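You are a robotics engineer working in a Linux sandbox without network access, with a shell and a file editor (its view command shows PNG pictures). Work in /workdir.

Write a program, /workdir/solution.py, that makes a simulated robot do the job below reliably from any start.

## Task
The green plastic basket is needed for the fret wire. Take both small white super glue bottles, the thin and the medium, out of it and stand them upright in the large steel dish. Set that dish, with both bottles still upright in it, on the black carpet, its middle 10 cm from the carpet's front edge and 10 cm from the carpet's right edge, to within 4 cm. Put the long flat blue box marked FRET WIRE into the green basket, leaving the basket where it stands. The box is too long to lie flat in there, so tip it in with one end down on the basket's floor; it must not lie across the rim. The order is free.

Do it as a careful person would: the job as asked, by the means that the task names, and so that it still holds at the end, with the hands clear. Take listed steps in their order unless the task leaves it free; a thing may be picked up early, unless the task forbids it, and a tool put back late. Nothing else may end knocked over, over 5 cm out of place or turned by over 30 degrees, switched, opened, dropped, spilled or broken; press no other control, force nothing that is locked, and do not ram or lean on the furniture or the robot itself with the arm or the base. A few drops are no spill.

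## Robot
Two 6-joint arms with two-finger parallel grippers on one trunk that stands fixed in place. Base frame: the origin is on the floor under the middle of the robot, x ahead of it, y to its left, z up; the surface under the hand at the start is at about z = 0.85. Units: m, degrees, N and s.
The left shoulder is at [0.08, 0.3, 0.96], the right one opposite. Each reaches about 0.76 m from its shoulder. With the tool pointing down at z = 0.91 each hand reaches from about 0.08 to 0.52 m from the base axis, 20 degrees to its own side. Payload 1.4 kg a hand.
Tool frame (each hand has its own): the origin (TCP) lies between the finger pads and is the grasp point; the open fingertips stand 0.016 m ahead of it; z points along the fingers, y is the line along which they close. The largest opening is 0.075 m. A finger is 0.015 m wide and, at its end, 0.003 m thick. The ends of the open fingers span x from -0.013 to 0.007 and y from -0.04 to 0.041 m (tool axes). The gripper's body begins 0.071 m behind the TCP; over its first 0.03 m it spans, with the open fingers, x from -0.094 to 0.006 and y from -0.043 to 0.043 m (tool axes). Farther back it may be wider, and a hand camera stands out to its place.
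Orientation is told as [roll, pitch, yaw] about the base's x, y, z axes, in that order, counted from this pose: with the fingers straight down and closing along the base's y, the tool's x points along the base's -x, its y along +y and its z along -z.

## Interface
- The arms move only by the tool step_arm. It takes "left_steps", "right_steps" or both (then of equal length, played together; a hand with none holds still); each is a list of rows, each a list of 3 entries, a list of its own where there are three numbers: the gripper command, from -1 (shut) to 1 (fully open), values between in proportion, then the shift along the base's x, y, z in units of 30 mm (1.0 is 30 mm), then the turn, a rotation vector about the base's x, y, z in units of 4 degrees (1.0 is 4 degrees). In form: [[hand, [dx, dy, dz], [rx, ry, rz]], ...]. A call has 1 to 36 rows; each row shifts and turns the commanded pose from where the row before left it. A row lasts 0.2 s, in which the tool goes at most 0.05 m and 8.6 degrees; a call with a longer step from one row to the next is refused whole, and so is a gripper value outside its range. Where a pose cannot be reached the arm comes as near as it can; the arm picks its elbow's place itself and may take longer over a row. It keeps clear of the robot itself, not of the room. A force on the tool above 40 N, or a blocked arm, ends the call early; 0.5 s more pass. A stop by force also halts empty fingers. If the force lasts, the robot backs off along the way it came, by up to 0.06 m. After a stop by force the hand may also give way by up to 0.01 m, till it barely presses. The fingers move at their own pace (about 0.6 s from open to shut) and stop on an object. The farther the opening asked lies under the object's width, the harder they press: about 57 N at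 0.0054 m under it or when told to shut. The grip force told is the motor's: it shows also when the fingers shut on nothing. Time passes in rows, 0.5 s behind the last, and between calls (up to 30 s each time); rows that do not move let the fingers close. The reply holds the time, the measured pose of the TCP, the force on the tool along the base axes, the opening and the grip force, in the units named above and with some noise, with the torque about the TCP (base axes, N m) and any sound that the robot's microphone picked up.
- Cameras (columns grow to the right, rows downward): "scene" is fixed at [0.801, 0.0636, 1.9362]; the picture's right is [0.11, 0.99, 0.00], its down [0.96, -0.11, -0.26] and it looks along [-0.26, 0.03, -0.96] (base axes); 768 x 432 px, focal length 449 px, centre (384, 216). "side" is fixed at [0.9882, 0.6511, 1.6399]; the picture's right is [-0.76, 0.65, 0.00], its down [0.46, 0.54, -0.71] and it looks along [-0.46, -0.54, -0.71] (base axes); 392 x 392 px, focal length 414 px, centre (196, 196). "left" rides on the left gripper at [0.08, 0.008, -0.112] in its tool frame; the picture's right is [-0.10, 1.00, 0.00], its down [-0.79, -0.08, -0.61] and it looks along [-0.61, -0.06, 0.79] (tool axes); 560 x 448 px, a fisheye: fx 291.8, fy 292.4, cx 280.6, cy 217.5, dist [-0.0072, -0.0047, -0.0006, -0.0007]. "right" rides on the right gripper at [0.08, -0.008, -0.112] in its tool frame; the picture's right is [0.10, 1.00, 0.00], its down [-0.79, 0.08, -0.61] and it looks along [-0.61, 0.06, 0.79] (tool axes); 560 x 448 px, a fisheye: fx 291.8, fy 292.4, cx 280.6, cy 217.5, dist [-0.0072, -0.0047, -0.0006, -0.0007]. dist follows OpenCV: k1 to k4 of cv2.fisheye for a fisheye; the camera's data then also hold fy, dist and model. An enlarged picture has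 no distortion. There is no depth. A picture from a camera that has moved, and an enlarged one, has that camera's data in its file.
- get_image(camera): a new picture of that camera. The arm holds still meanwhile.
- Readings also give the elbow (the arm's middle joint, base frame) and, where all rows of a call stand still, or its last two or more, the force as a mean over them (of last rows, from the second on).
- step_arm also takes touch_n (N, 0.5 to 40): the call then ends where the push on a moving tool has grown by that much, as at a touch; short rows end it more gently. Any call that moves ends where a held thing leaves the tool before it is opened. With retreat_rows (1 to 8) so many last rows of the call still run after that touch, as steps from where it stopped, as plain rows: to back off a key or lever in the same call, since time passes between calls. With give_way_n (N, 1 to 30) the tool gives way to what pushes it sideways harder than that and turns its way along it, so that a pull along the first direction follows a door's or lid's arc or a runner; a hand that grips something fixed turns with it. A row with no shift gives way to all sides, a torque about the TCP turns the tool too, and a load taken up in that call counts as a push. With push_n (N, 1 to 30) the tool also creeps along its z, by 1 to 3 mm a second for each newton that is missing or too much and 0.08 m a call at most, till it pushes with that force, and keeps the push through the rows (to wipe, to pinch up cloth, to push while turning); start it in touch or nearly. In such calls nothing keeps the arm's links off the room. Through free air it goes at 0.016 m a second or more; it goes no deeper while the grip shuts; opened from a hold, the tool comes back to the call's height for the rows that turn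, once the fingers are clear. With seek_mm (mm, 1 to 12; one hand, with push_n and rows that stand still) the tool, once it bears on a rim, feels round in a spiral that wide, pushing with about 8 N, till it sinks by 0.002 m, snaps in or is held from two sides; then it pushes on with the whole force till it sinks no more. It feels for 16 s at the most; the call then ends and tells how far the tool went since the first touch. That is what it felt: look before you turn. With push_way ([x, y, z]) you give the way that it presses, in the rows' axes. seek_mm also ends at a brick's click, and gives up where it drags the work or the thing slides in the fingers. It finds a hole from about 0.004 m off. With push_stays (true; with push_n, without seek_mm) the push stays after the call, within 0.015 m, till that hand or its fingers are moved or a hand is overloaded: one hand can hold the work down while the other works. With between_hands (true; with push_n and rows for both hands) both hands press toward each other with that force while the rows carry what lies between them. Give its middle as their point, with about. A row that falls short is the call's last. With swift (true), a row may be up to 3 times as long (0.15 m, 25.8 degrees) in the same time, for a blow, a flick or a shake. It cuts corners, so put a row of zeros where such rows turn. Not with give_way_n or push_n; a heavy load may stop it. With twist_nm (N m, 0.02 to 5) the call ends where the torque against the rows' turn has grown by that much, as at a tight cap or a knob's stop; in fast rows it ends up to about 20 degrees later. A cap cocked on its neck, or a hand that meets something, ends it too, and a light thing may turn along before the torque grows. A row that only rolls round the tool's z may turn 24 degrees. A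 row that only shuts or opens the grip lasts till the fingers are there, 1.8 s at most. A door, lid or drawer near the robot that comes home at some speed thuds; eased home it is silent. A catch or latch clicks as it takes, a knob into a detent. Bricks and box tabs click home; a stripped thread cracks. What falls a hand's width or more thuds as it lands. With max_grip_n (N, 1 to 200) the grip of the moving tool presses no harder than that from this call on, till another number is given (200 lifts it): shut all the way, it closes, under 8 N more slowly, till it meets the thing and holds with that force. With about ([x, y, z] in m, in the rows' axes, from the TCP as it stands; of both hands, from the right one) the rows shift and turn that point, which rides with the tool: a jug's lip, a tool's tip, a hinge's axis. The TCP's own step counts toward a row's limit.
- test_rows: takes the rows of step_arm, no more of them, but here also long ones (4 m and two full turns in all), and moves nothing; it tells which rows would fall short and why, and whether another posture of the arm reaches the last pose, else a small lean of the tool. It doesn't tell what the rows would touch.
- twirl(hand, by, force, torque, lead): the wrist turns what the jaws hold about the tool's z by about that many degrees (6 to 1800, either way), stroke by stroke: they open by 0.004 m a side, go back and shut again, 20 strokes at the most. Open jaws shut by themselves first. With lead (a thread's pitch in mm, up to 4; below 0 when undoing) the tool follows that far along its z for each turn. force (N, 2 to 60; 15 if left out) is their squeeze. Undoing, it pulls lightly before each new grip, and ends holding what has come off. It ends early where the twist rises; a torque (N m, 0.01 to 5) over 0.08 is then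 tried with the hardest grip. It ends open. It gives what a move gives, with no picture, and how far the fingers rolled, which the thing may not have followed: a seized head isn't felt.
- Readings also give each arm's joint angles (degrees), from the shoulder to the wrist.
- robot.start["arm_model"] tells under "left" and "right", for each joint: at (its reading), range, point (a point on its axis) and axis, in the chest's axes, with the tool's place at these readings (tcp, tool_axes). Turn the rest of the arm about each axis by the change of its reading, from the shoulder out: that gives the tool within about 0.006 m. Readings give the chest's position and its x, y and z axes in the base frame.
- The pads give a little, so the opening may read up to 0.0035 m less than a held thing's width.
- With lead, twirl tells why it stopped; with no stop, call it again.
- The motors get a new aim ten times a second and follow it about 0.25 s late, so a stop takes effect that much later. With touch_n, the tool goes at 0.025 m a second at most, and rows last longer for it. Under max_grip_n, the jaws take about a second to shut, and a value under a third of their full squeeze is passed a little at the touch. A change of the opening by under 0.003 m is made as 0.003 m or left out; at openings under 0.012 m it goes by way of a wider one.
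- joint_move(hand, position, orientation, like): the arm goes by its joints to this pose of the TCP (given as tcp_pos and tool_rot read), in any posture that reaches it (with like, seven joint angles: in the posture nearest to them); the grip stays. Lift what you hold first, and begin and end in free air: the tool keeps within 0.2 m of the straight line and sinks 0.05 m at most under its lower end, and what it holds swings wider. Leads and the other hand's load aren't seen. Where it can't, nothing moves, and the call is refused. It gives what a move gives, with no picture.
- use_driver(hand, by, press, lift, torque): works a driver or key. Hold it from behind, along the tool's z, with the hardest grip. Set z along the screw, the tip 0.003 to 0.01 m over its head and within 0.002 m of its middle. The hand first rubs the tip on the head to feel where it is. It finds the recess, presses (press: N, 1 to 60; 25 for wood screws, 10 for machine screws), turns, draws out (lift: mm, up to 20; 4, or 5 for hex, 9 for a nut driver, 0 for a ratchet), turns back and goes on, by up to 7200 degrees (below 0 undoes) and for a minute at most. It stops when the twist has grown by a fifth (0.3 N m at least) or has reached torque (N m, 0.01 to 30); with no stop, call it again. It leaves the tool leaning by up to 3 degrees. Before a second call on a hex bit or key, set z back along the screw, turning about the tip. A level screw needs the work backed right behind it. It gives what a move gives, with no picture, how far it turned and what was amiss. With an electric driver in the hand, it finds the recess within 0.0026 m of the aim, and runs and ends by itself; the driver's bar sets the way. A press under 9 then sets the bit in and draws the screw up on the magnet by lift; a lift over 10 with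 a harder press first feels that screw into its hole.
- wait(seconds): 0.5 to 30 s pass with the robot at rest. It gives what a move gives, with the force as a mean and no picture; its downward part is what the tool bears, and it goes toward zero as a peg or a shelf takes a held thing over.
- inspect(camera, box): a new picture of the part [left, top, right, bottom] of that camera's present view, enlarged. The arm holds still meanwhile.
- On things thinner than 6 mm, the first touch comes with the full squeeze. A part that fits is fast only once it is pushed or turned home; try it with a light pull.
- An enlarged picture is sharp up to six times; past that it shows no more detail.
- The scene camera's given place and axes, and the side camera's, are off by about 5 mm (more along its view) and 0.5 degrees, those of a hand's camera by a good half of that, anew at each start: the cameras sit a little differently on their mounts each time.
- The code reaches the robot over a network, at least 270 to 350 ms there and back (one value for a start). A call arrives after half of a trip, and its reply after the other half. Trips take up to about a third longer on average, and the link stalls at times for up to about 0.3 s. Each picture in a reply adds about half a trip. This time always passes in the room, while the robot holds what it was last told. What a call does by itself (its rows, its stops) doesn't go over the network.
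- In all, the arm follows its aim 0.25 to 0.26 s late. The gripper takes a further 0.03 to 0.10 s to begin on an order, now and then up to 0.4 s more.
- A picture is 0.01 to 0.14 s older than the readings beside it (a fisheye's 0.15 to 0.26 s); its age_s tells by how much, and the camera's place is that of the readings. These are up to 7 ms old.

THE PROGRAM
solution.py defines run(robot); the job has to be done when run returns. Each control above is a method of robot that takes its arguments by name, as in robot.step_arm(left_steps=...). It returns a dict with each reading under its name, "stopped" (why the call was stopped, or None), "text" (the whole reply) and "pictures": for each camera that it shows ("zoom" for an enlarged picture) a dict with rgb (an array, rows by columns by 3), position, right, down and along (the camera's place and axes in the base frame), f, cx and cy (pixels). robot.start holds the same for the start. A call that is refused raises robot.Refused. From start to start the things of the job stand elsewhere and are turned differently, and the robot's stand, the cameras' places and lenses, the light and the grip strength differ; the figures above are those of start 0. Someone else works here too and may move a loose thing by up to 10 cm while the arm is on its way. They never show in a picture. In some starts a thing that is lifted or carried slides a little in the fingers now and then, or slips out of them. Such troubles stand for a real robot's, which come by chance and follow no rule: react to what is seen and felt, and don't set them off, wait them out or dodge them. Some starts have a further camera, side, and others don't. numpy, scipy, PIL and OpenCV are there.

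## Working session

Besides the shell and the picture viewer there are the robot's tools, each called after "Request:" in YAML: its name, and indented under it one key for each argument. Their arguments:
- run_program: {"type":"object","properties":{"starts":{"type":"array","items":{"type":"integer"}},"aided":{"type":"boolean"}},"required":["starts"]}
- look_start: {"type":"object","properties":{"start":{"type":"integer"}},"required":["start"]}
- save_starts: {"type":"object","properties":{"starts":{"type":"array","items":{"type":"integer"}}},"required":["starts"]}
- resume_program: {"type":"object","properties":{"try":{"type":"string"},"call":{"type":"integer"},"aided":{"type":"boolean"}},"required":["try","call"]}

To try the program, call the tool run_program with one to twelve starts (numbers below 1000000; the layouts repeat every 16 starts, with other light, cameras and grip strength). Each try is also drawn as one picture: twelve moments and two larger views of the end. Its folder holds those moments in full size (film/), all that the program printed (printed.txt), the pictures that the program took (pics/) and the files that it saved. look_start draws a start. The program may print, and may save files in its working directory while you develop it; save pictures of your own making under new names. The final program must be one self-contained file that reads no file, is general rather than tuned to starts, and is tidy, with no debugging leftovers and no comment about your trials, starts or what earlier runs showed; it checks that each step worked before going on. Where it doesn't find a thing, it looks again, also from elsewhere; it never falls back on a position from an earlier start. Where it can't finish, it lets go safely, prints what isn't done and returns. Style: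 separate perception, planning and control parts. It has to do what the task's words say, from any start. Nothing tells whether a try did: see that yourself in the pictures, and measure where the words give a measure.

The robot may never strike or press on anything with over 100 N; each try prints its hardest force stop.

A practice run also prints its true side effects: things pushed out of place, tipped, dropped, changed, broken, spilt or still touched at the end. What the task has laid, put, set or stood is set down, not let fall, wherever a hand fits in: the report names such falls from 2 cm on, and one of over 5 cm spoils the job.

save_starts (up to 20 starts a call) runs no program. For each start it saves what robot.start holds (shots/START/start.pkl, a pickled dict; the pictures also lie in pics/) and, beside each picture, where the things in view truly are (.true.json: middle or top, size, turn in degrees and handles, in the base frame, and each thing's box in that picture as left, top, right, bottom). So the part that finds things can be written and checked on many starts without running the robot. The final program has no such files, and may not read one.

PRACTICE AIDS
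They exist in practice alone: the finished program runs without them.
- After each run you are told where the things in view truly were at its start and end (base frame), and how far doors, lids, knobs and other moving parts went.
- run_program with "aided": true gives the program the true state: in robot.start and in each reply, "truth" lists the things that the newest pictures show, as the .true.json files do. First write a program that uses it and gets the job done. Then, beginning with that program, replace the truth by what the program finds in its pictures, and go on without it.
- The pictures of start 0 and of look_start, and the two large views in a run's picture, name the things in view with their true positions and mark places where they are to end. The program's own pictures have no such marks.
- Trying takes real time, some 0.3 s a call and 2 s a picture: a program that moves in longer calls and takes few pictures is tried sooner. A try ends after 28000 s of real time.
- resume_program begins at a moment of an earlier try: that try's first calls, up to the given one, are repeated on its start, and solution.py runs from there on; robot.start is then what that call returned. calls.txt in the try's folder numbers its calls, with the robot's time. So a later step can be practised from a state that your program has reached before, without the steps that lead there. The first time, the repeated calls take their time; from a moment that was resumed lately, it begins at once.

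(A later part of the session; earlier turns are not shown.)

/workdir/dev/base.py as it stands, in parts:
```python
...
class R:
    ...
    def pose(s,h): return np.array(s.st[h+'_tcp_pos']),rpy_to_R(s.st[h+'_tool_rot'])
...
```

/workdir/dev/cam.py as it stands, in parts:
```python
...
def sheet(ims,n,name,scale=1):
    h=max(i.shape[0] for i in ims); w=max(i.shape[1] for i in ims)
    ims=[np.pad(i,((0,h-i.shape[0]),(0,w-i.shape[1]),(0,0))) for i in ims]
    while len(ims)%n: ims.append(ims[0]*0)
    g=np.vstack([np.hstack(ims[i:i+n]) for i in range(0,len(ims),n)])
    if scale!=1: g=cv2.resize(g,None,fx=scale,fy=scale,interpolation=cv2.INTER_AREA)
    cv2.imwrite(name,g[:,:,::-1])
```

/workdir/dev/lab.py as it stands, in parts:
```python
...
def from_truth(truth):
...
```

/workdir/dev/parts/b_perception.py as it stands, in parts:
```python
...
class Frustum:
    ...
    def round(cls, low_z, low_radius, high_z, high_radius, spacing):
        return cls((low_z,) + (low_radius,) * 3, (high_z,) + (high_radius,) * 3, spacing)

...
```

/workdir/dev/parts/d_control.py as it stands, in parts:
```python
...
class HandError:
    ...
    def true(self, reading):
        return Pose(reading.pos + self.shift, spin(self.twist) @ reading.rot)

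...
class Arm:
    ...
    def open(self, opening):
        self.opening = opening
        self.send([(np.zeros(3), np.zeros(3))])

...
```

```bash
cd /workdir && cat dev/parts/d_control.py dev/aided_task.py
```

```text
# ======================================================================================
# Control: moving the soft arms, gripping and setting down
# ======================================================================================

class Setback(Exception):
    """A step did not go as planned; the job looks again and plans anew."""


@dataclass
class HandError:
    """How the true hand differs from its reading: shifted, and turned about the TCP."""

    shift: np.ndarray
    twist: np.ndarray

    @classmethod
    def none(cls):
        return cls(np.zeros(3), np.zeros(3))

    def true(self, reading):
        return Pose(reading.pos + self.shift, spin(self.twist) @ reading.rot)

    def reading(self, true, share=1.0):
        return Pose(true.pos - self.shift, spin(-share * self.twist) @ true.rot)


class Arm:
    """One arm. Its joints trail their aim by a band of friction, so the aim is led by as much."""

    FRICTION_BAND = np.radians([0.22, 0.7, 0.35, 0.25, 0.33, 0.25])
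    ROW_SECONDS, ROW_SHIFT, ROW_TURN, MOST_ROWS = 0.2, 0.03, 4 * DEG, 36
    TURN_SPEED = 24 * DEG

    def __init__(self, robot, side):
        self.robot, self.side = robot, side
        self.kin = Kinematics(robot.start["arm_model"][side], np.array(robot.start["chest position"]))
        self.error = HandError.none()
        self.read(robot.start)
        self.opening = self.width
        self.aim = self.joints
        self.lead = np.zeros(6)

    def read(self, reply):
        turned = Rotation.from_euler("xyz", reply[f"{self.side}_tool_rot"], degrees=True)
        self.reading = Pose(reply[f"{self.side}_tcp_pos"], turned.as_matrix() @ TOOL_DOWN)
        self.joints = self.kin.joints(self.reading)
        self.width = reply[f"{self.side}_grip_width"]

    @property
    def tool(self):
        """The best estimate of the tool's true pose."""
        return self.error.true(self.reading)

    def joints_for(self, tools):
        """Joint angles for true tool poses; the hand's twist is made up for as far as the joints allow."""
        for share in (1.0, 0.7, 0.4, 0.0):
            joints = self.kin.joints(self.error.reading(tools, share))
            if (self.kin.spare(joints) > 0.8 * DEG).all():
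                return joints
        if (self.kin.spare(joints) > -2 * DEG).all():
            return np.clip(joints, *(self.kin.limits + [0.8 * DEG, -0.8 * DEG]).T)
        raise Setback(f"the {self.side} arm cannot reach the pose")

    def send(self, steps, **options):
        command = float(np.clip(2 * self.opening / FULL_OPENING - 1, -1, 1))
        rows = [[command, (shift / self.ROW_SHIFT).tolist(), (swing / self.ROW_TURN).tolist()]
                for shift, swing in steps]
        reply = self.robot.step_arm(**{f"{self.side}_steps": rows}, **options)
        self.read(reply)
        if reply["stopped"]:
            self.aim = self.joints + self.lead
            raise Setback(f"the {self.side} arm {reply['stopped']}")

    def follow(self, path, speed=0.11, pressing=False):
        """Run along a path of joint angles, starting and ending gently.

        While pressing on something, the arm's falling short is not taken for an error of aim.
        """
        tools = self.kin.tool(path)
        swings = length(spin_of(tools.rot[1:] @ np.swapaxes(tools.rot[:-1], 1, 2)))
        seconds = np.maximum(length(np.diff(tools.pos, axis=0)) / speed, swings / self.TURN_SPEED)
        seconds = np.concatenate([[0], np.cumsum(seconds + 1e-6)])
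        share = np.linspace(0, 1, int(seconds[-1] / self.ROW_SECONDS) + 3)
        moments = seconds[-1] * (share - 0.4 * np.sin(2 * np.pi * share) / (2 * np.pi))
        wanted = np.column_stack([np.interp(moments, seconds, angles) for angles in path.T])
        aims, leads = [self.aim], [self.lead]
        for before, after in zip(wanted, wanted[1:]):
            leads.append(np.clip(leads[-1] + 4 * (after - before), -self.FRICTION_BAND, self.FRICTION_BAND))
            aim = after + leads[-1]
            aims.append(np.clip(aim, *self.kin.limits.T))
        tools = self.kin.tool(np.array(aims))
        steps = list(zip(np.diff(tools.pos, axis=0), spin_of(tools.rot[1:] @ np.swapaxes(tools.rot[:-1], 1, 2))))
        for first in range(0, len(steps), self.MOST_ROWS):
            last = min(first + self.MOST_ROWS, len(steps))
            self.aim, self.lead = aims[last], leads[last]
            self.send(steps[first:last])
        if not pressing:
            self.aim = self.aim + 0.5 * (self.joints + self.lead - self.aim)

    def trace(self, tools, speed=0.11):
        """Run through an array of true tool poses."""
        self.follow(np.vstack([self.joints, self.joints_for(tools)[1:]]), speed)

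    def glide(self, *stops, speed=0.11):
        """Go in straight lines through true tool poses."""
        self.trace(line(self.tool, *stops), speed)

    def settle(self, target, speed=0.06, within=0.0025):
        """Glide to a pose, and correct what the friction leaves over."""
        self.glide(target, speed=speed)
        for _ in range(3):
            if length(self.tool.pos - target.pos) < within:
                break
            self.glide(target, speed=speed)

    def travel(self, room, end, load=None, speed=0.12):
        """Go through free air to the joint angles end; load gives the balls of what is held."""
        shape = Hand.shape(max(self.width, self.opening))
        if load is not None:
            shape = np.vstack([shape, load])
        path = free_path(self.kin, room, shape, self.joints, end)
        if path is None:
            raise Setback(f"the {self.side} arm finds no clear way")
        self.follow(path, speed)

    def open(self, opening):
        self.opening = opening
        self.send([(np.zeros(3), np.zeros(3))])

    def shut(self, force):
        self.opening = 0.0
        self.send([(np.zeros(3), np.zeros(3))] * 2, max_grip_n=force)

    def lower_onto(self, target, deepest=0.03):
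        """Lower the tool to target and on, until something bears it; returns whether it did."""
        self.settle(target.shifted(0.008 * UP), speed=0.04)
        wanted = self.joints
        for depth in np.arange(0.002, deepest, 0.004):
            below = target.shifted(-depth * UP)
            path = joint_line(wanted, self.joints_for(below))
            self.follow(path, speed=0.02, pressing=True)
            wanted = path[-1]
            held_up = self.tool.pos[Z] - below.pos[Z]
            print('   lower', round(depth, 3), 'held up', round(held_up, 4))
            if held_up > 0.007:
                self.follow(joint_line(wanted, self.joints + 0.3 * (wanted - self.joints)), 0.02, pressing=True)
                return True
        return False


import pickle
LOG=[]
def keep(tag,reply,name,**k):
    LOG.append(dict(tag=tag,pic=reply['pictures'][name],truth=reply.get('truth'),**k))
def from_truth(truth):
    out={'bottles':[]}
    for t in truth:
        n=t['name']
        if n=='black bench carpet': out['carpet']=Carpet(Pose(np.array(t['top'])+[-0.16,-0.22,0]))
        if 'centre' not in t or 'foot_top_z' not in t: continue
        pose=Pose([*t['centre'][:2],t['foot_top_z'][0]],turn(Z,t['yaw']*DEG))
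        if 'super glue' in n: out['bottles'].append(Bottle(pose))
        elif n=='steel parts dish': out['dish']=Dish(pose)
        elif n=='used battery box': out['basket']=Basket(pose)
        elif n=='fret wire box': out['box']=Box(pose@Pose(rot=turn(Z,np.pi/2)))
    return out
class Job:
    def __init__(s,robot):
        s.robot=robot; s.arms={h:Arm(robot,h) for h in('left','right')}; s.kins={h:a.kin for h,a in s.arms.items()}
        s.take(robot.start['truth'])
    def take(s,truth):
        s.__dict__.update(from_truth(truth)); s.room=Room(s.carpet,[s.basket,s.dish,s.box,*s.bottles])
    def show(s,tag,names=('glue bottle','steel','battery','fret')):
        r=s.robot.get_image(camera='scene'); keep('scene '+tag,r,'scene')
        print(tag,' | '.join(f"{t['name'][:6]} {t['centre']} y{t['yaw']} t{t['tilt']} {t['foot_top_z'][0]}" for t in r['truth'] if 'centre' in t and any(n in t['name'] for n in names)))
        return r
    def zoom(s,tag,r,thing):
        p=r['pictures']['scene']; d=thing.pose.pos+[0,0,0.03]-p['position']; z=d@p['along']
        c=np.array([p['cx']+p['f']*(d@p['right'])/z,p['cy']+p['f']*(d@p['down'])/z]); h=0.11*p['f']/z
        keep('zoom '+tag+' '+thing.NAME,s.robot.inspect(camera='scene',box=[int(max(c[0]-h,0)),int(max(c[1]-h,0)),int(min(c[0]+h,768)),int(min(c[1]+h,432))]),'zoom')
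    def park(s):
        for a in s.arms.values():
            if abs(a.joints-a.kin.parked).max()>0.1: a.travel(s.room,a.kin.parked)
    def survey(s,tag):
        s.park(); r=s.show('survey '+tag); s.take(r['truth'])
        for t in (s.basket,s.dish,s.box): s.zoom(tag,r,t)
    def look(s,arm,tag,thing=None):
        r=s.robot.get_image(camera=arm.side); keep('hand '+tag,r,arm.side,reading=(arm.reading.pos,arm.reading.rot),width=arm.width,side=arm.side)
        r=s.robot.get_image(camera='scene'); LOG[-1]['truth']=r['truth']; LOG[-1]['scene']=r['pictures']['scene']
        if thing is not None:
            T=from_truth(r['truth']); c=[T[k] for k in('dish','basket','box') if k in T]+T['bottles']
            if min(length(x.xy-thing.xy) for x in c if type(x)==type(thing))>0.012: raise Setback('moved')
    def tell(s,plan):
        a=plan.start@plan.grip; b=plan.goal@plan.grip; k=s.kins[plan.side]
        print('PLAN',plan.side,'merit %.2f'%plan.merit,'tilt',np.degrees(np.arccos(-a.rot[2,2])).round(),np.degrees(k.joints(a)).round(),'->',plan.goal.pos.round(3),np.degrees(k.joints(b)).round(),'' if plan.route is None else 'top %.3f'%plan.route.pos[:,2].max())
    def move_bottle(s,bottle,keep_free):
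        plan=plan_bottle(s.kins,s.room,bottle,s.dish,keep_free); s.tell(plan); arm=s.arms[plan.side]
        tool=plan.start@plan.grip
        arm.open(BOTTLE_OPENING); arm.travel(s.room,arm.joints_for(bottle_hover(tool))); s.look(arm,'bottle pre',bottle)
        arm.settle(tool.shifted(0.04*UP)); s.look(arm,'bottle pre2',bottle)
        arm.settle(tool,0.04); arm.shut(15); print('width',arm.width,'err',(arm.tool.pos-tool.pos).round(4))
        arm.glide(arm.tool.shifted(bottle_lift(s.room,bottle)*UP),speed=0.07); s.look(arm,'bottle lifted')
        goal=plan.goal@plan.grip
        arm.travel(s.room.without(bottle),arm.joints_for(bottle_hover(goal)),in_hand(Bottle,plan.grip),speed=0.1); s.look(arm,'bottle hover',s.dish)
        arm.glide(goal.shifted(0.045*UP),speed=0.05); print(arm.lower_onto(goal)); s.show('down',['glue bottle'])
        arm.open(BOTTLE_OPENING); arm.glide(arm.tool.shifted(0.03*UP),bottle_hover(arm.tool),speed=0.06)
        s.room.things.append(Bottle(plan.goal)); s.room=s.room.without(bottle)
    def move_dish(s,plan):
        s.tell(plan); arm=s.arms[plan.side]; tool=plan.start@plan.grip
        arm.open(DISH_OPENING); arm.travel(s.room,arm.joints_for(dish_hover(tool).backed(0.03))); s.look(arm,'dish pre',s.dish)
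        arm.settle(dish_hover(tool)); s.look(arm,'dish pre2',s.dish)
        arm.settle(tool,0.04); s.look(arm,'dish at'); arm.shut(40); print('width',arm.width,'err',(arm.tool.pos-tool.pos).round(4),np.degrees(spin_of(arm.tool.rot@tool.rot.T)).round(1)); s.show('shut',['steel','glue'])
        tools=plan.route@plan.grip
        arm.settle(tools[0],0.025); s.look(arm,'dish lifted'); s.show('lifted',['steel','glue']); print('   yaw',np.degrees(plan.start.yaw).round(),'err',(arm.tool.pos-tools[0].pos).round(4),np.degrees(spin_of(arm.tool.rot@tools[0].rot.T)).round(1))
        [arm.trace(tools[i:i+7],0.05) for i in range(0,30,6)]; arm.settle(tools[-1],0.03); s.look(arm,'dish there'); r=s.show('there',['steel','glue']); s.zoom('held',r,Dish(plan.goal)); print('   yaw',np.degrees(plan.goal.yaw).round(),'err',(arm.tool.pos-tools[-1].pos).round(4),np.degrees(spin_of(arm.tool.rot@tools[-1].rot.T)).round(1))
        goal=plan.goal@plan.grip
        print(arm.lower_onto(goal)); s.show('down',['steel'])
        arm.open(0.015); arm.open(DISH_OPENING); arm.glide(dish_hover(arm.tool),speed=0.04)
        load=[b for b in s.bottles if stands_in(b,s.dish)]; mv=plan.goal@plan.start.inverse()
        s.room=Room(s.carpet,s.room.without(s.dish,*load).things+[Dish(plan.goal)]+[Bottle(mv@b.pose) for b in load])
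    def move_box(s):
        plan=plan_box(s.kins,s.room,s.box,s.basket); s.tell(plan); arm=s.arms[plan.side]; tool=plan.start@plan.grip
        arm.open(BOX_OPENING); arm.travel(s.room,arm.joints_for(tool.backed(STANDOFF))); s.look(arm,'box pre',s.box)
        print(arm.lower_onto(tool)); arm.shut(25); print('width',arm.width)
        arm.glide(arm.tool.shifted(BOX_LIFT*UP),speed=0.06); s.look(arm,'box lifted'); s.show('lifted',['fret'])
        goal=plan.goal@plan.grip
        arm.travel(s.room.without(s.box),arm.joints_for(goal.shifted(BOX_HOVER*UP)),in_hand(Box,plan.grip),speed=0.1); s.look(arm,'box hover',s.basket)
        print(arm.lower_onto(goal)); s.show('down',['fret','battery']); s.look(arm,'box down')
        arm.open(BOX_RELEASE_OPENING); arm.glide(arm.tool.backed(STANDOFF),speed=0.06)
        s.room=Room(s.carpet,s.room.without(s.box).things+[Box(plan.goal)]); s.boxed=True
    def bare(s):
        p=vec(*grid(np.arange(0.3,0.75,0.025),np.arange(-0.45,0.45,0.025))); c=s.carpet.pose.pos
        p[:,2]=s.carpet.ground(p)
        return p[(abs(s.carpet.depth(p))>0.072)&(p[:,0]>c[0]-0.26+0.08)&(p[:,1]>c[1]-0.52+0.08)]
    def step(s):
        load=[b for b in s.bottles if stands_in(b,s.dish)]; todo=[b for b in s.bottles if b not in load]
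        if todo or length(s.dish.xy-s.carpet.goal[:2])>0.03:
            final=plan_dish_to_goal(s.kins,s.room.without(*todo),s.dish,load)
            direct=-np.inf if final is None else final.merit+filling_merit(s.kins,s.room,todo,s.dish.pose.pos[None])[0]
            if final is None or (direct<-1.5 and not load and not getattr(s,'staged',0)):
                st=plan_dish_staging(s.kins,s.room,s.dish,s.bottles,s.bare())
                if st is not None and st.merit-0.3>direct: s.move_dish(st); s.staged=1; return True
            if todo:
                t=final.start@final.grip; sh=Hand.shape(DISH_OPENING)
                kf=np.vstack([balls(x.place(sh[:,:3]),sh[:,3]) for x in (t,dish_hover(t))])
                s.move_bottle(next_bottle(s.kins,s.room,todo,s.dish),kf)
            else: s.move_dish(final)
            return True
        if not getattr(s,'boxed',0): s.move_box(); return True
        return False
def run(robot):
    job=Job(robot)
    try:
        for a in job.arms.values(): a.glide(a.tool.shifted(0.06*UP))
        for i in range(9):
            job.survey(str(i))
            try:
                if not job.step(): break
            except Setback as e:
                print('SETBACK',e); job.show('setback')
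                for a in job.arms.values():
                    if abs(a.joints-a.kin.parked).max()>0.1:
                        job.look(a,'setback'); a.open(max(0.05,a.opening)); a.glide(a.tool.shifted(0.03*UP))
        print('dish off goal',length(job.dish.xy-job.carpet.goal[:2]))
    finally: pickle.dump(LOG,open('log.pkl','wb'))
```

```bash
cd /workdir && cat dev/lab.py dev/p3.py dev/p4.py dev/t5.py; cat shots/0/pics/*scene*.true.json | python3 -c "
import json,sys
d=json.load(sys.stdin)
d=d if isinstance(d,list) else d.get('things',d)
for t in d: print(str(t)[:260])
"; ls runs; ls runs/007_start29
```

```text
import sys,pickle,glob,time,json
sys.path.insert(0,'/workdir/dev')
from cam import sheet
exec(''.join(open('/workdir/dev/parts/'+p).read() for p in ('a_common.py','b_perception.py','c_planning.py')))
np.set_printoptions(precision=3,suppress=True,linewidth=200)
def each(pat): return ((d.split('/')[-1],pickle.load(open(d+'/log.pkl','rb'))) for d in sorted(glob.glob('/workdir/runs/'+pat)))
def logs(pat): return list(each(pat))
def from_truth(truth):
    out={'bottles':[]}
    for t in truth:
        n=t['name']
        if n=='black bench carpet': out['carpet']=Carpet(Pose(np.array(t['top'])+[-0.16,-0.22,0]))
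        if 'centre' not in t or 'foot_top_z' not in t: continue
        pose=Pose([*t['centre'][:2],t['foot_top_z'][0]],turn(Z,t['yaw']*DEG))
        if 'super glue' in n: out['bottles'].append(Bottle(pose)); th=out['bottles'][-1]
        elif n=='steel parts dish': th=out['dish']=Dish(pose)
        elif n=='used battery box': th=out['basket']=Basket(pose)
        elif n=='fret wire box': th=out['box']=Box(pose@Pose(rot=turn(Z,np.pi/2)))
        else: continue
        th.tilt=t['tilt']; th.centre=np.array(t['centre'])
    return out
def paint(img,tr,col=(255,0,255),nl=0):
    for p,n,w,b in zip(tr.pixels,tr.normals,tr.weights,tr.bounding):
        if w>1e-5 and abs(p)<3000:
            cv2.circle(img,(int(p.real*16),int(p.imag*16)),16,col if b else (0,255,255),-1,cv2.LINE_AA,4)
            if nl and b: cv2.line(img,(int(p.real),int(p.imag)),(int((p+nl*n).real),int((p+nl*n).imag)),col,1)
    return img
from lab import *
def level(v): return Pose(vec(v[...,0],v[...,1],v[...,2]),turn(Z,v[...,3]))
ims=[]
for name in ('007_start20','007_start23','006_start3'):
  L=logs(name)[0][1]; bal=View(L[0]['pic']).bench_balance()
  for e,keys in (([e for e in L if e['tag'].endswith('basket')][0],['basket','bottles']),([e for e in L if e['tag'].endswith('dish')][-1],['dish','bottles']),([e for e in L if e['tag'].endswith('box')][0],['box'])):
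    v=View(e['pic'],bal); T=from_truth(e['truth']); S=2; img=cv2.resize(e['pic']['rgb'],None,fx=S,fy=S,interpolation=cv2.INTER_CUBIC)
    for th in [T[keys[0]]]+(T['bottles'] if len(keys)>1 else []):
        ves=[T[keys[0]]] if isinstance(th,Bottle) else ()
        t0=time.time()
        fit=Fit(lambda x:[(v,type(th)(level(x)),v.camera,ves)],[0.01,0.01,1e-5,0.1])
        x,y=grid(np.arange(-.02,.021,.003),np.arange(-.02,.021,.003))
        r,sc=fit.best(np.column_stack([x+th.xy[0],y+th.xy[1],x*0+th.pose.pos[2],x*0+th.pose.yaw]),0.002)
        tr=fit.traces(r)[0]; print(name,th.NAME,(r[:2]-th.xy)*1000,'yaw %.1f'%np.degrees(r[3]-th.pose.yaw),'score %.3f q %.2f t %.2f'%(sc,tr.quality(),time.time()-t0))
        if not ves: T[keys[0]]=type(th)(level(r)); th0=th
        tr.pixels=(tr.pixels+.5)*S-.5; paint(img,tr)
    h,w=img.shape[:2]; ims.append(img[h//2-330:h//2+310,w//2-320:w//2+320])
sheet(ims,3,'../pics/v.png',0.8)
from lab import *
# hand views: fit hand error
def hand_fit(e,bal,things,vessels,centre=np.zeros(6),starts=1500):
    v=View(e['pic'],bal); reading=Pose(*e['reading']); mount=reading.inverse()@v.camera
    F=Hand.fingers(e['width']); 
    for s in (-1,1):
        f=F[np.sign(F[:,1])==s]; pts=np.vstack([f[:,:3]+np.outer(f[:,3],d) for d in ([0,1,0],[0,-1,0],[1,0,0],[0,0,1])]); v.hide(reading.place(pts),5)
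    v.hide(reading.place(vec(*grid([-.09,.006],[-.045,.045],[-.071,-.12]))),5)
    def arrange(x):
        cam=Pose(reading.pos+x[...,:3],spin(x[...,3:])@reading.rot)@mount
        return [(v,t,cam,vessels if isinstance(t,Bottle) else ()) for t in things]
    spread=np.array([.006,.006,.004,.06,.06,.06]); fit=Fit(arrange,spread,centre)
    x,sc=fit.best(centre+np.random.default_rng(0).normal(size=(starts,6))*spread,0.004,4)
    return fit,x,sc
if __name__=='__main__':
  ims=[]
  for name in ('007_start20','007_start18','007_start16'):
    L=logs(name)[0][1]
    for tag,key in (('bottle pre','basket'),('bottle hover','dish'),('dish pre','dish'),('box pre','box')):
        e=[e for e in L if e['tag']=='hand '+tag][-1]; T=from_truth(e['truth']); bal=View([x for x in L if x['tag']=='hand box pre'][0]['pic']).bench_balance()
        things=[T[key]]+[b for b in T['bottles'] if length(b.xy-T[key].xy)<.06 and b.pose.pos[2]<.87]
        t0=time.time(); fit,x,sc=hand_fit(e,bal,things,[T[key]] if key!='box' else [])
        img=e['pic']['rgb'].copy(); trs=fit.traces(x)
        for tr in trs: paint(img,tr)
        print(name,tag,e['side'],(x[:3]*1000).round(1),np.degrees(x[3:]).round(1),'%.3f'%sc,['%.2f'%t.quality() for t in trs],'%.1fs'%(time.time()-t0))
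        ims.append(img[:330,60:500])
  sheet(ims,4,'../pics/v4.png',0.9)
import sys,json,pickle,time; sys.path.insert(0,'..')
from solution import *
np.set_printoptions(precision=3,suppress=True,linewidth=200)
for n in map(int,sys.argv[1:]):
    st=pickle.load(open(f'../shots/{n}/start.pkl','rb')); st['truth']=json.load(open(f'../shots/{n}/pics/000_scene.true.json'))['things']
    class Rb: start=st
    j=Job(Rb); t0=time.time(); print('== start',n,'dish',j.dish.xy,'basket',j.basket.xy,'goal',j.carpet.goal)
    final=plan_dish_to_goal(j.kins,j.room.without(*j.bottles),j.dish,[])
    if final: print('direct %.2f fill %.2f'%(final.merit,filling_merit(j.kins,j.room,j.bottles,j.dish.pose.pos[None])[0]))
    s=plan_dish_staging(j.kins,j.room,j.dish,j.bottles,j.bare())
    if s and final and s.merit-0.3<final.merit+filling_merit(j.kins,j.room,j.bottles,j.dish.pose.pos[None])[0]: print('  (staging %.2f)'%s.merit); s=None
    if s:
        print('stage ',end=' '); j.tell(s); d=Dish(s.goal); j.room=Room(j.carpet,j.room.without(j.dish).things+[d]); j.dish=d
        final=plan_dish_to_goal(j.kins,j.room.without(*j.bottles),j.dish,[])
    if not final: continue
    t=final.start@final.grip; sh=Hand.shape(DISH_OPENING)
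    kf=np.vstack([balls(x.place(sh[:,:3]),sh[:,3]) for x in (t,dish_hover(t))]); load=[]
    b0=next_bottle(j.kins,j.room,j.bottles,j.dish)
    for b in sorted(j.bottles,key=lambda b:b is not b0):
        p=plan_bottle(j.kins,j.room,b,j.dish,kf); print('bottle',end=' '); j.tell(p); load.append(Bottle(p.goal)); j.room=Room(j.carpet,j.room.without(b).things+load[-1:])
    final=plan_dish_to_goal(j.kins,j.room,j.dish,load); print('final ',end=' '); j.tell(final)
    mv=final.goal@final.start.inverse()
    j.room=Room(j.carpet,j.room.without(j.dish,*load).things+[Dish(final.goal)]+[Bottle(mv@b.pose) for b in load])
    print('time %.1f'%(time.time()-t0))
{'name': 'thin super glue bottle', 'centre': [0.502, 0.14, 0.883], 'size': [0.028, 0.028, 0.059], 'yaw': -90.0, 'tilt': 0, 'foot_top_z': [0.854, 0.913], 'box': [399, 206, 412, 221]}
{'name': 'parts dish', 'top': [0.523, -0.156, 0.864], 'size': [0.094, 0.094], 'yaw': 4.0}
{'name': 'medium super glue bottle', 'centre': [0.502, 0.08, 0.883], 'size': [0.029, 0.029, 0.058], 'yaw': -90.0, 'tilt': 0, 'foot_top_z': [0.854, 0.912], 'box': [375, 208, 387, 224]}
{'name': 'steel parts dish', 'centre': [0.523, -0.156, 0.871], 'size': [0.15, 0.146, 0.042], 'yaw': 4.0, 'tilt': 0, 'foot_top_z': [0.85, 0.892], 'box': [252, 204, 315, 265]}
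{'name': 'black bench carpet', 'top': [0.79, 0.3, 0.856], 'size': [0.34, 0.26], 'yaw': -90.0}
{'name': 'fret wire box', 'centre': [0.486, 0.401, 0.857], 'size': [0.05, 0.16, 0.014], 'yaw': 96.0, 'tilt': 0, 'foot_top_z': [0.85, 0.864], 'box': [497, 166, 527, 230]}
{'name': 'used battery box', 'centre': [0.502, 0.11, 0.885], 'size': [0.13, 0.1, 0.07], 'yaw': -90.0, 'tilt': 0, 'foot_top_z': [0.85, 0.92], 'box': [364, 187, 423, 239]}
{'name': 'glue nozzle cap', 'centre': [0.502, 0.14, 0.94], 'size': [0.019, 0.019, 0.053], 'yaw': -90.0, 'tilt': 0, 'foot_top_z': [0.913, 0.966], 'box': [402, 201, 410, 213]}
{'name': 'glue nozzle cap', 'centre': [0.502, 0.08, 0.938], 'size': [0.02, 0.02, 0.053], 'yaw': -90.0, 'tilt': 0, 'foot_top_z': [0.912, 0.965], 'box': [376, 205, 385, 216]}
002_start0
003_start0
004_start7
005_start12
005_start7
006_start0
006_start13
006_start3
006_start4
007_start16
007_start17
007_start18
007_start20
007_start23
007_start29
calls.txt
film
film.png
log.pkl
pics
printed.txt
solution.py
```

View /workdir/start0/pics/000_scene.png

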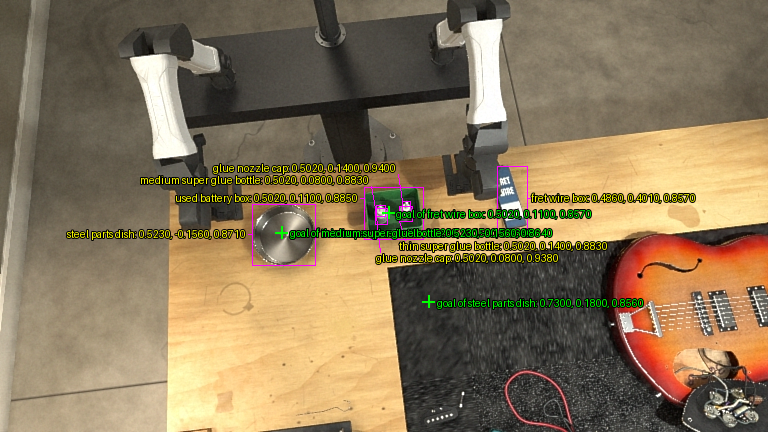

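```bash
cd /workdir/dev && cat cam.py | head -40 && cat > m16.py <<'E'
from lab import *
ims=[]
for n in range(16):
    st=pickle.load(open(f'../shots/{n}/start.pkl','rb')); p=st['pictures']['scene']
    T=json.load(open(f'../shots/{n}/pics/000_scene.true.json'))['things']; t=from_truth(T)
    print(n,list(st['pictures']),p['position'].round(2) if hasattr(p['position'],'round') else p['position'],round(p['f']),'corner',t['carpet'].pose.pos[:2],'basket',t['basket'].xy,round(np.degrees(t['basket'].pose.yaw)),'dish',t['dish'].xy,'box',t['box'].xy if 'box' in t else None, sorted({x['name'] for x in T}-{'thin super glue bottle','medium super glue bottle','parts dish','steel parts dish','black bench carpet','fret wire box','used battery box','glue nozzle cap'}))
    ims.append(np.ascontiguousarray(p['rgb'][100:432,100:700]))
sheet(ims,4,'../pics/v.png',0.8)
E
python3 m16.py
```

```text
import numpy as np, cv2
from scipy.spatial.transform import Rotation as Rot
def project(p,X,pos=None,M=None):
    if M is None: M=np.array([p['right'],p['down'],p['along']])
    if pos is None: pos=p['position']
    c=(np.asarray(X,float)-pos)@M.T
    if p.get('model')=='fisheye':
        r=np.hypot(c[...,0],c[...,1]); th=np.arctan2(r,c[...,2]); k=p['dist']
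        td=th*(1+k[0]*th**2+k[1]*th**4+k[2]*th**6+k[3]*th**8); s=td/np.maximum(r,1e-9)
        return np.stack([p['cx']+p['f']*c[...,0]*s,p['cy']+p['fy']*c[...,1]*s],-1)
    return np.stack([p['cx']+p['f']*c[...,0]/c[...,2],p['cy']+p['f']*c[...,1]/c[...,2]],-1)
def rect(c,l,w,yaw,z,n=20):
    P=np.array([[-1,-1],[1,-1],[1,1],[-1,1],[-1,-1]])*[l/2,w/2]
    P=np.concatenate([np.linspace(P[i],P[i+1],n) for i in range(4)])
    a=np.radians(yaw); P=P@np.array([[np.cos(a),np.sin(a)],[-np.sin(a),np.cos(a)]])+c[:2]
    return np.c_[P,np.full(len(P),z)]
def circ(c,r,z,n=60):
    a=np.linspace(0,2*np.pi,n); return np.c_[c[0]+r*np.cos(a),c[1]+r*np.sin(a),np.full(n,z)]
def outlines(things):
    o=[]
    for t in things:
        if 'centre' not in t: continue
        c=np.array(t['centre']); f=t['foot_top_z']
        if 'battery' in t['name'] or 'fret' in t['name']: o+=[rect(c,*t['size'][:2],t['yaw'],z) for z in f]
        elif 'dish' in t['name']: o+=[circ(c,0.074,f[1])]
        elif 'bottle' in t['name']: o+=[circ(c,0.014,z) for z in f]
        elif 'cap' in t['name']: o+=[circ(c,0.002,f[1])]
    return o
def draw(p,os,img=None,col=(255,0,255),**k):
    img=p['rgb'].copy() if img is None else img
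    for o in os: cv2.polylines(img,[(np.clip(project(p,o,**k),-3000,3000)*16).astype(np.int32)],False,col,1,cv2.LINE_AA,4)
    return img
def sheet(ims,n,name,scale=1):
    h=max(i.shape[0] for i in ims); w=max(i.shape[1] for i in ims)
    ims=[np.pad(i,((0,h-i.shape[0]),(0,w-i.shape[1]),(0,0))) for i in ims]
    while len(ims)%n: ims.append(ims[0]*0)
    g=np.vstack([np.hstack(ims[i:i+n]) for i in range(0,len(ims),n)])
    if scale!=1: g=cv2.resize(g,None,fx=scale,fy=scale,interpolation=cv2.INTER_AREA)
    cv2.imwrite(name,g[:,:,::-1])
0 ['scene', 'right', 'left', 'side'] [0.8  0.06 1.94] 449 corner [0.63 0.08] basket [0.502 0.11 ] -90 dish [ 0.523 -0.156] box [0.486 0.401] []
1 ['scene', 'right', 'left', 'side'] [0.65 0.23 1.94] 407 corner [0.63 0.08] basket [ 0.502 -0.038] -90 dish [ 0.565 -0.23 ] box [0.467 0.331] []
2 ['scene', 'right', 'left', 'side'] [ 0.31 -0.16  1.87] 471 corner [0.63 0.03] basket [ 0.502 -0.011] -90 dish [ 0.521 -0.212] box [0.428 0.27 ] []
3 ['scene', 'right', 'left', 'side'] [0.36 0.35 1.85] 460 corner [0.58 0.03] basket [0.452 0.097] -90 dish [ 0.492 -0.186] box [0.472 0.317] []
4 ['scene', 'right', 'left', 'side'] [0.6  0.07 1.96] 463 corner [0.58 0.13] basket [0.452 0.087] -90 dish [ 0.488 -0.188] box [0.459 0.398] []
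5 ['scene', 'right', 'left', 'side'] [ 0.57 -0.02  2.03] 594 corner [0.58 0.13] basket [0.452 0.156] -90 dish [ 0.468 -0.002] box [0.35 0.52] []
6 ['scene', 'right', 'left', 'side'] [0.16 0.17 1.93] 594 corner [0.58 0.08] basket [0.452 0.09 ] -90 dish [ 0.489 -0.209] box [0.386 0.456] []
7 ['scene', 'right', 'left', 'side'] [ 0.61 -0.21  1.86] 491 corner [ 0.58 -0.12] basket [ 0.452 -0.019] -90 dish [ 0.511 -0.243] box [0.388 0.135] []
8 ['scene', 'right', 'left', 'side'] [0.74 0.22 2.  ] 476 corner [0.63 0.08] basket [0.502 0.13 ] -90 dish [ 0.55  -0.054] box [0.439 0.499] []
9 ['scene', 'right', 'left', 'side'] [0.71 0.34 1.93] 437 corner [0.58 0.08] basket [0.452 0.038] -90 dish [ 0.477 -0.186] box [0.401 0.411] []
10 ['scene', 'right', 'left', 'side'] [ 0.67 -0.12  2.  ] 555 corner [0.58 0.08] basket [ 0.452 -0.094] -90 dish [ 0.492 -0.374] box [0.536 0.145] []
11 ['scene', 'right', 'left', 'side'] [0.57 0.21 1.93] 423 corner [0.58 0.08] basket [0.452 0.071] -90 dish [ 0.513 -0.152] box [0.489 0.271] []
12 ['scene', 'right', 'left', 'side'] [0.77 0.17 1.95] 427 corner [0.63 0.08] basket [ 0.502 -0.051] -90 dish [ 0.532 -0.298] box [0.475 0.324] []
13 ['scene', 'right', 'left', 'side'] [ 0.7  -0.15  1.87] 438 corner [ 0.63 -0.07] basket [0.502 0.034] -90 dish [ 0.526 -0.225] box [0.553 0.217] []
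14 ['scene', 'right', 'left', 'side'] [ 0.49 -0.49  2.26] 580 corner [0.63 0.08] basket [ 0.502 -0.107] -90 dish [ 0.536 -0.38 ] box [0.453 0.235] []
15 ['scene', 'right', 'left', 'side'] [ 0.56 -0.06  1.94] 479 corner [0.63 0.08] basket [ 0.502 -0.037] -90 dish [ 0.57 -0.24] box [0.448 0.27 ] []
```

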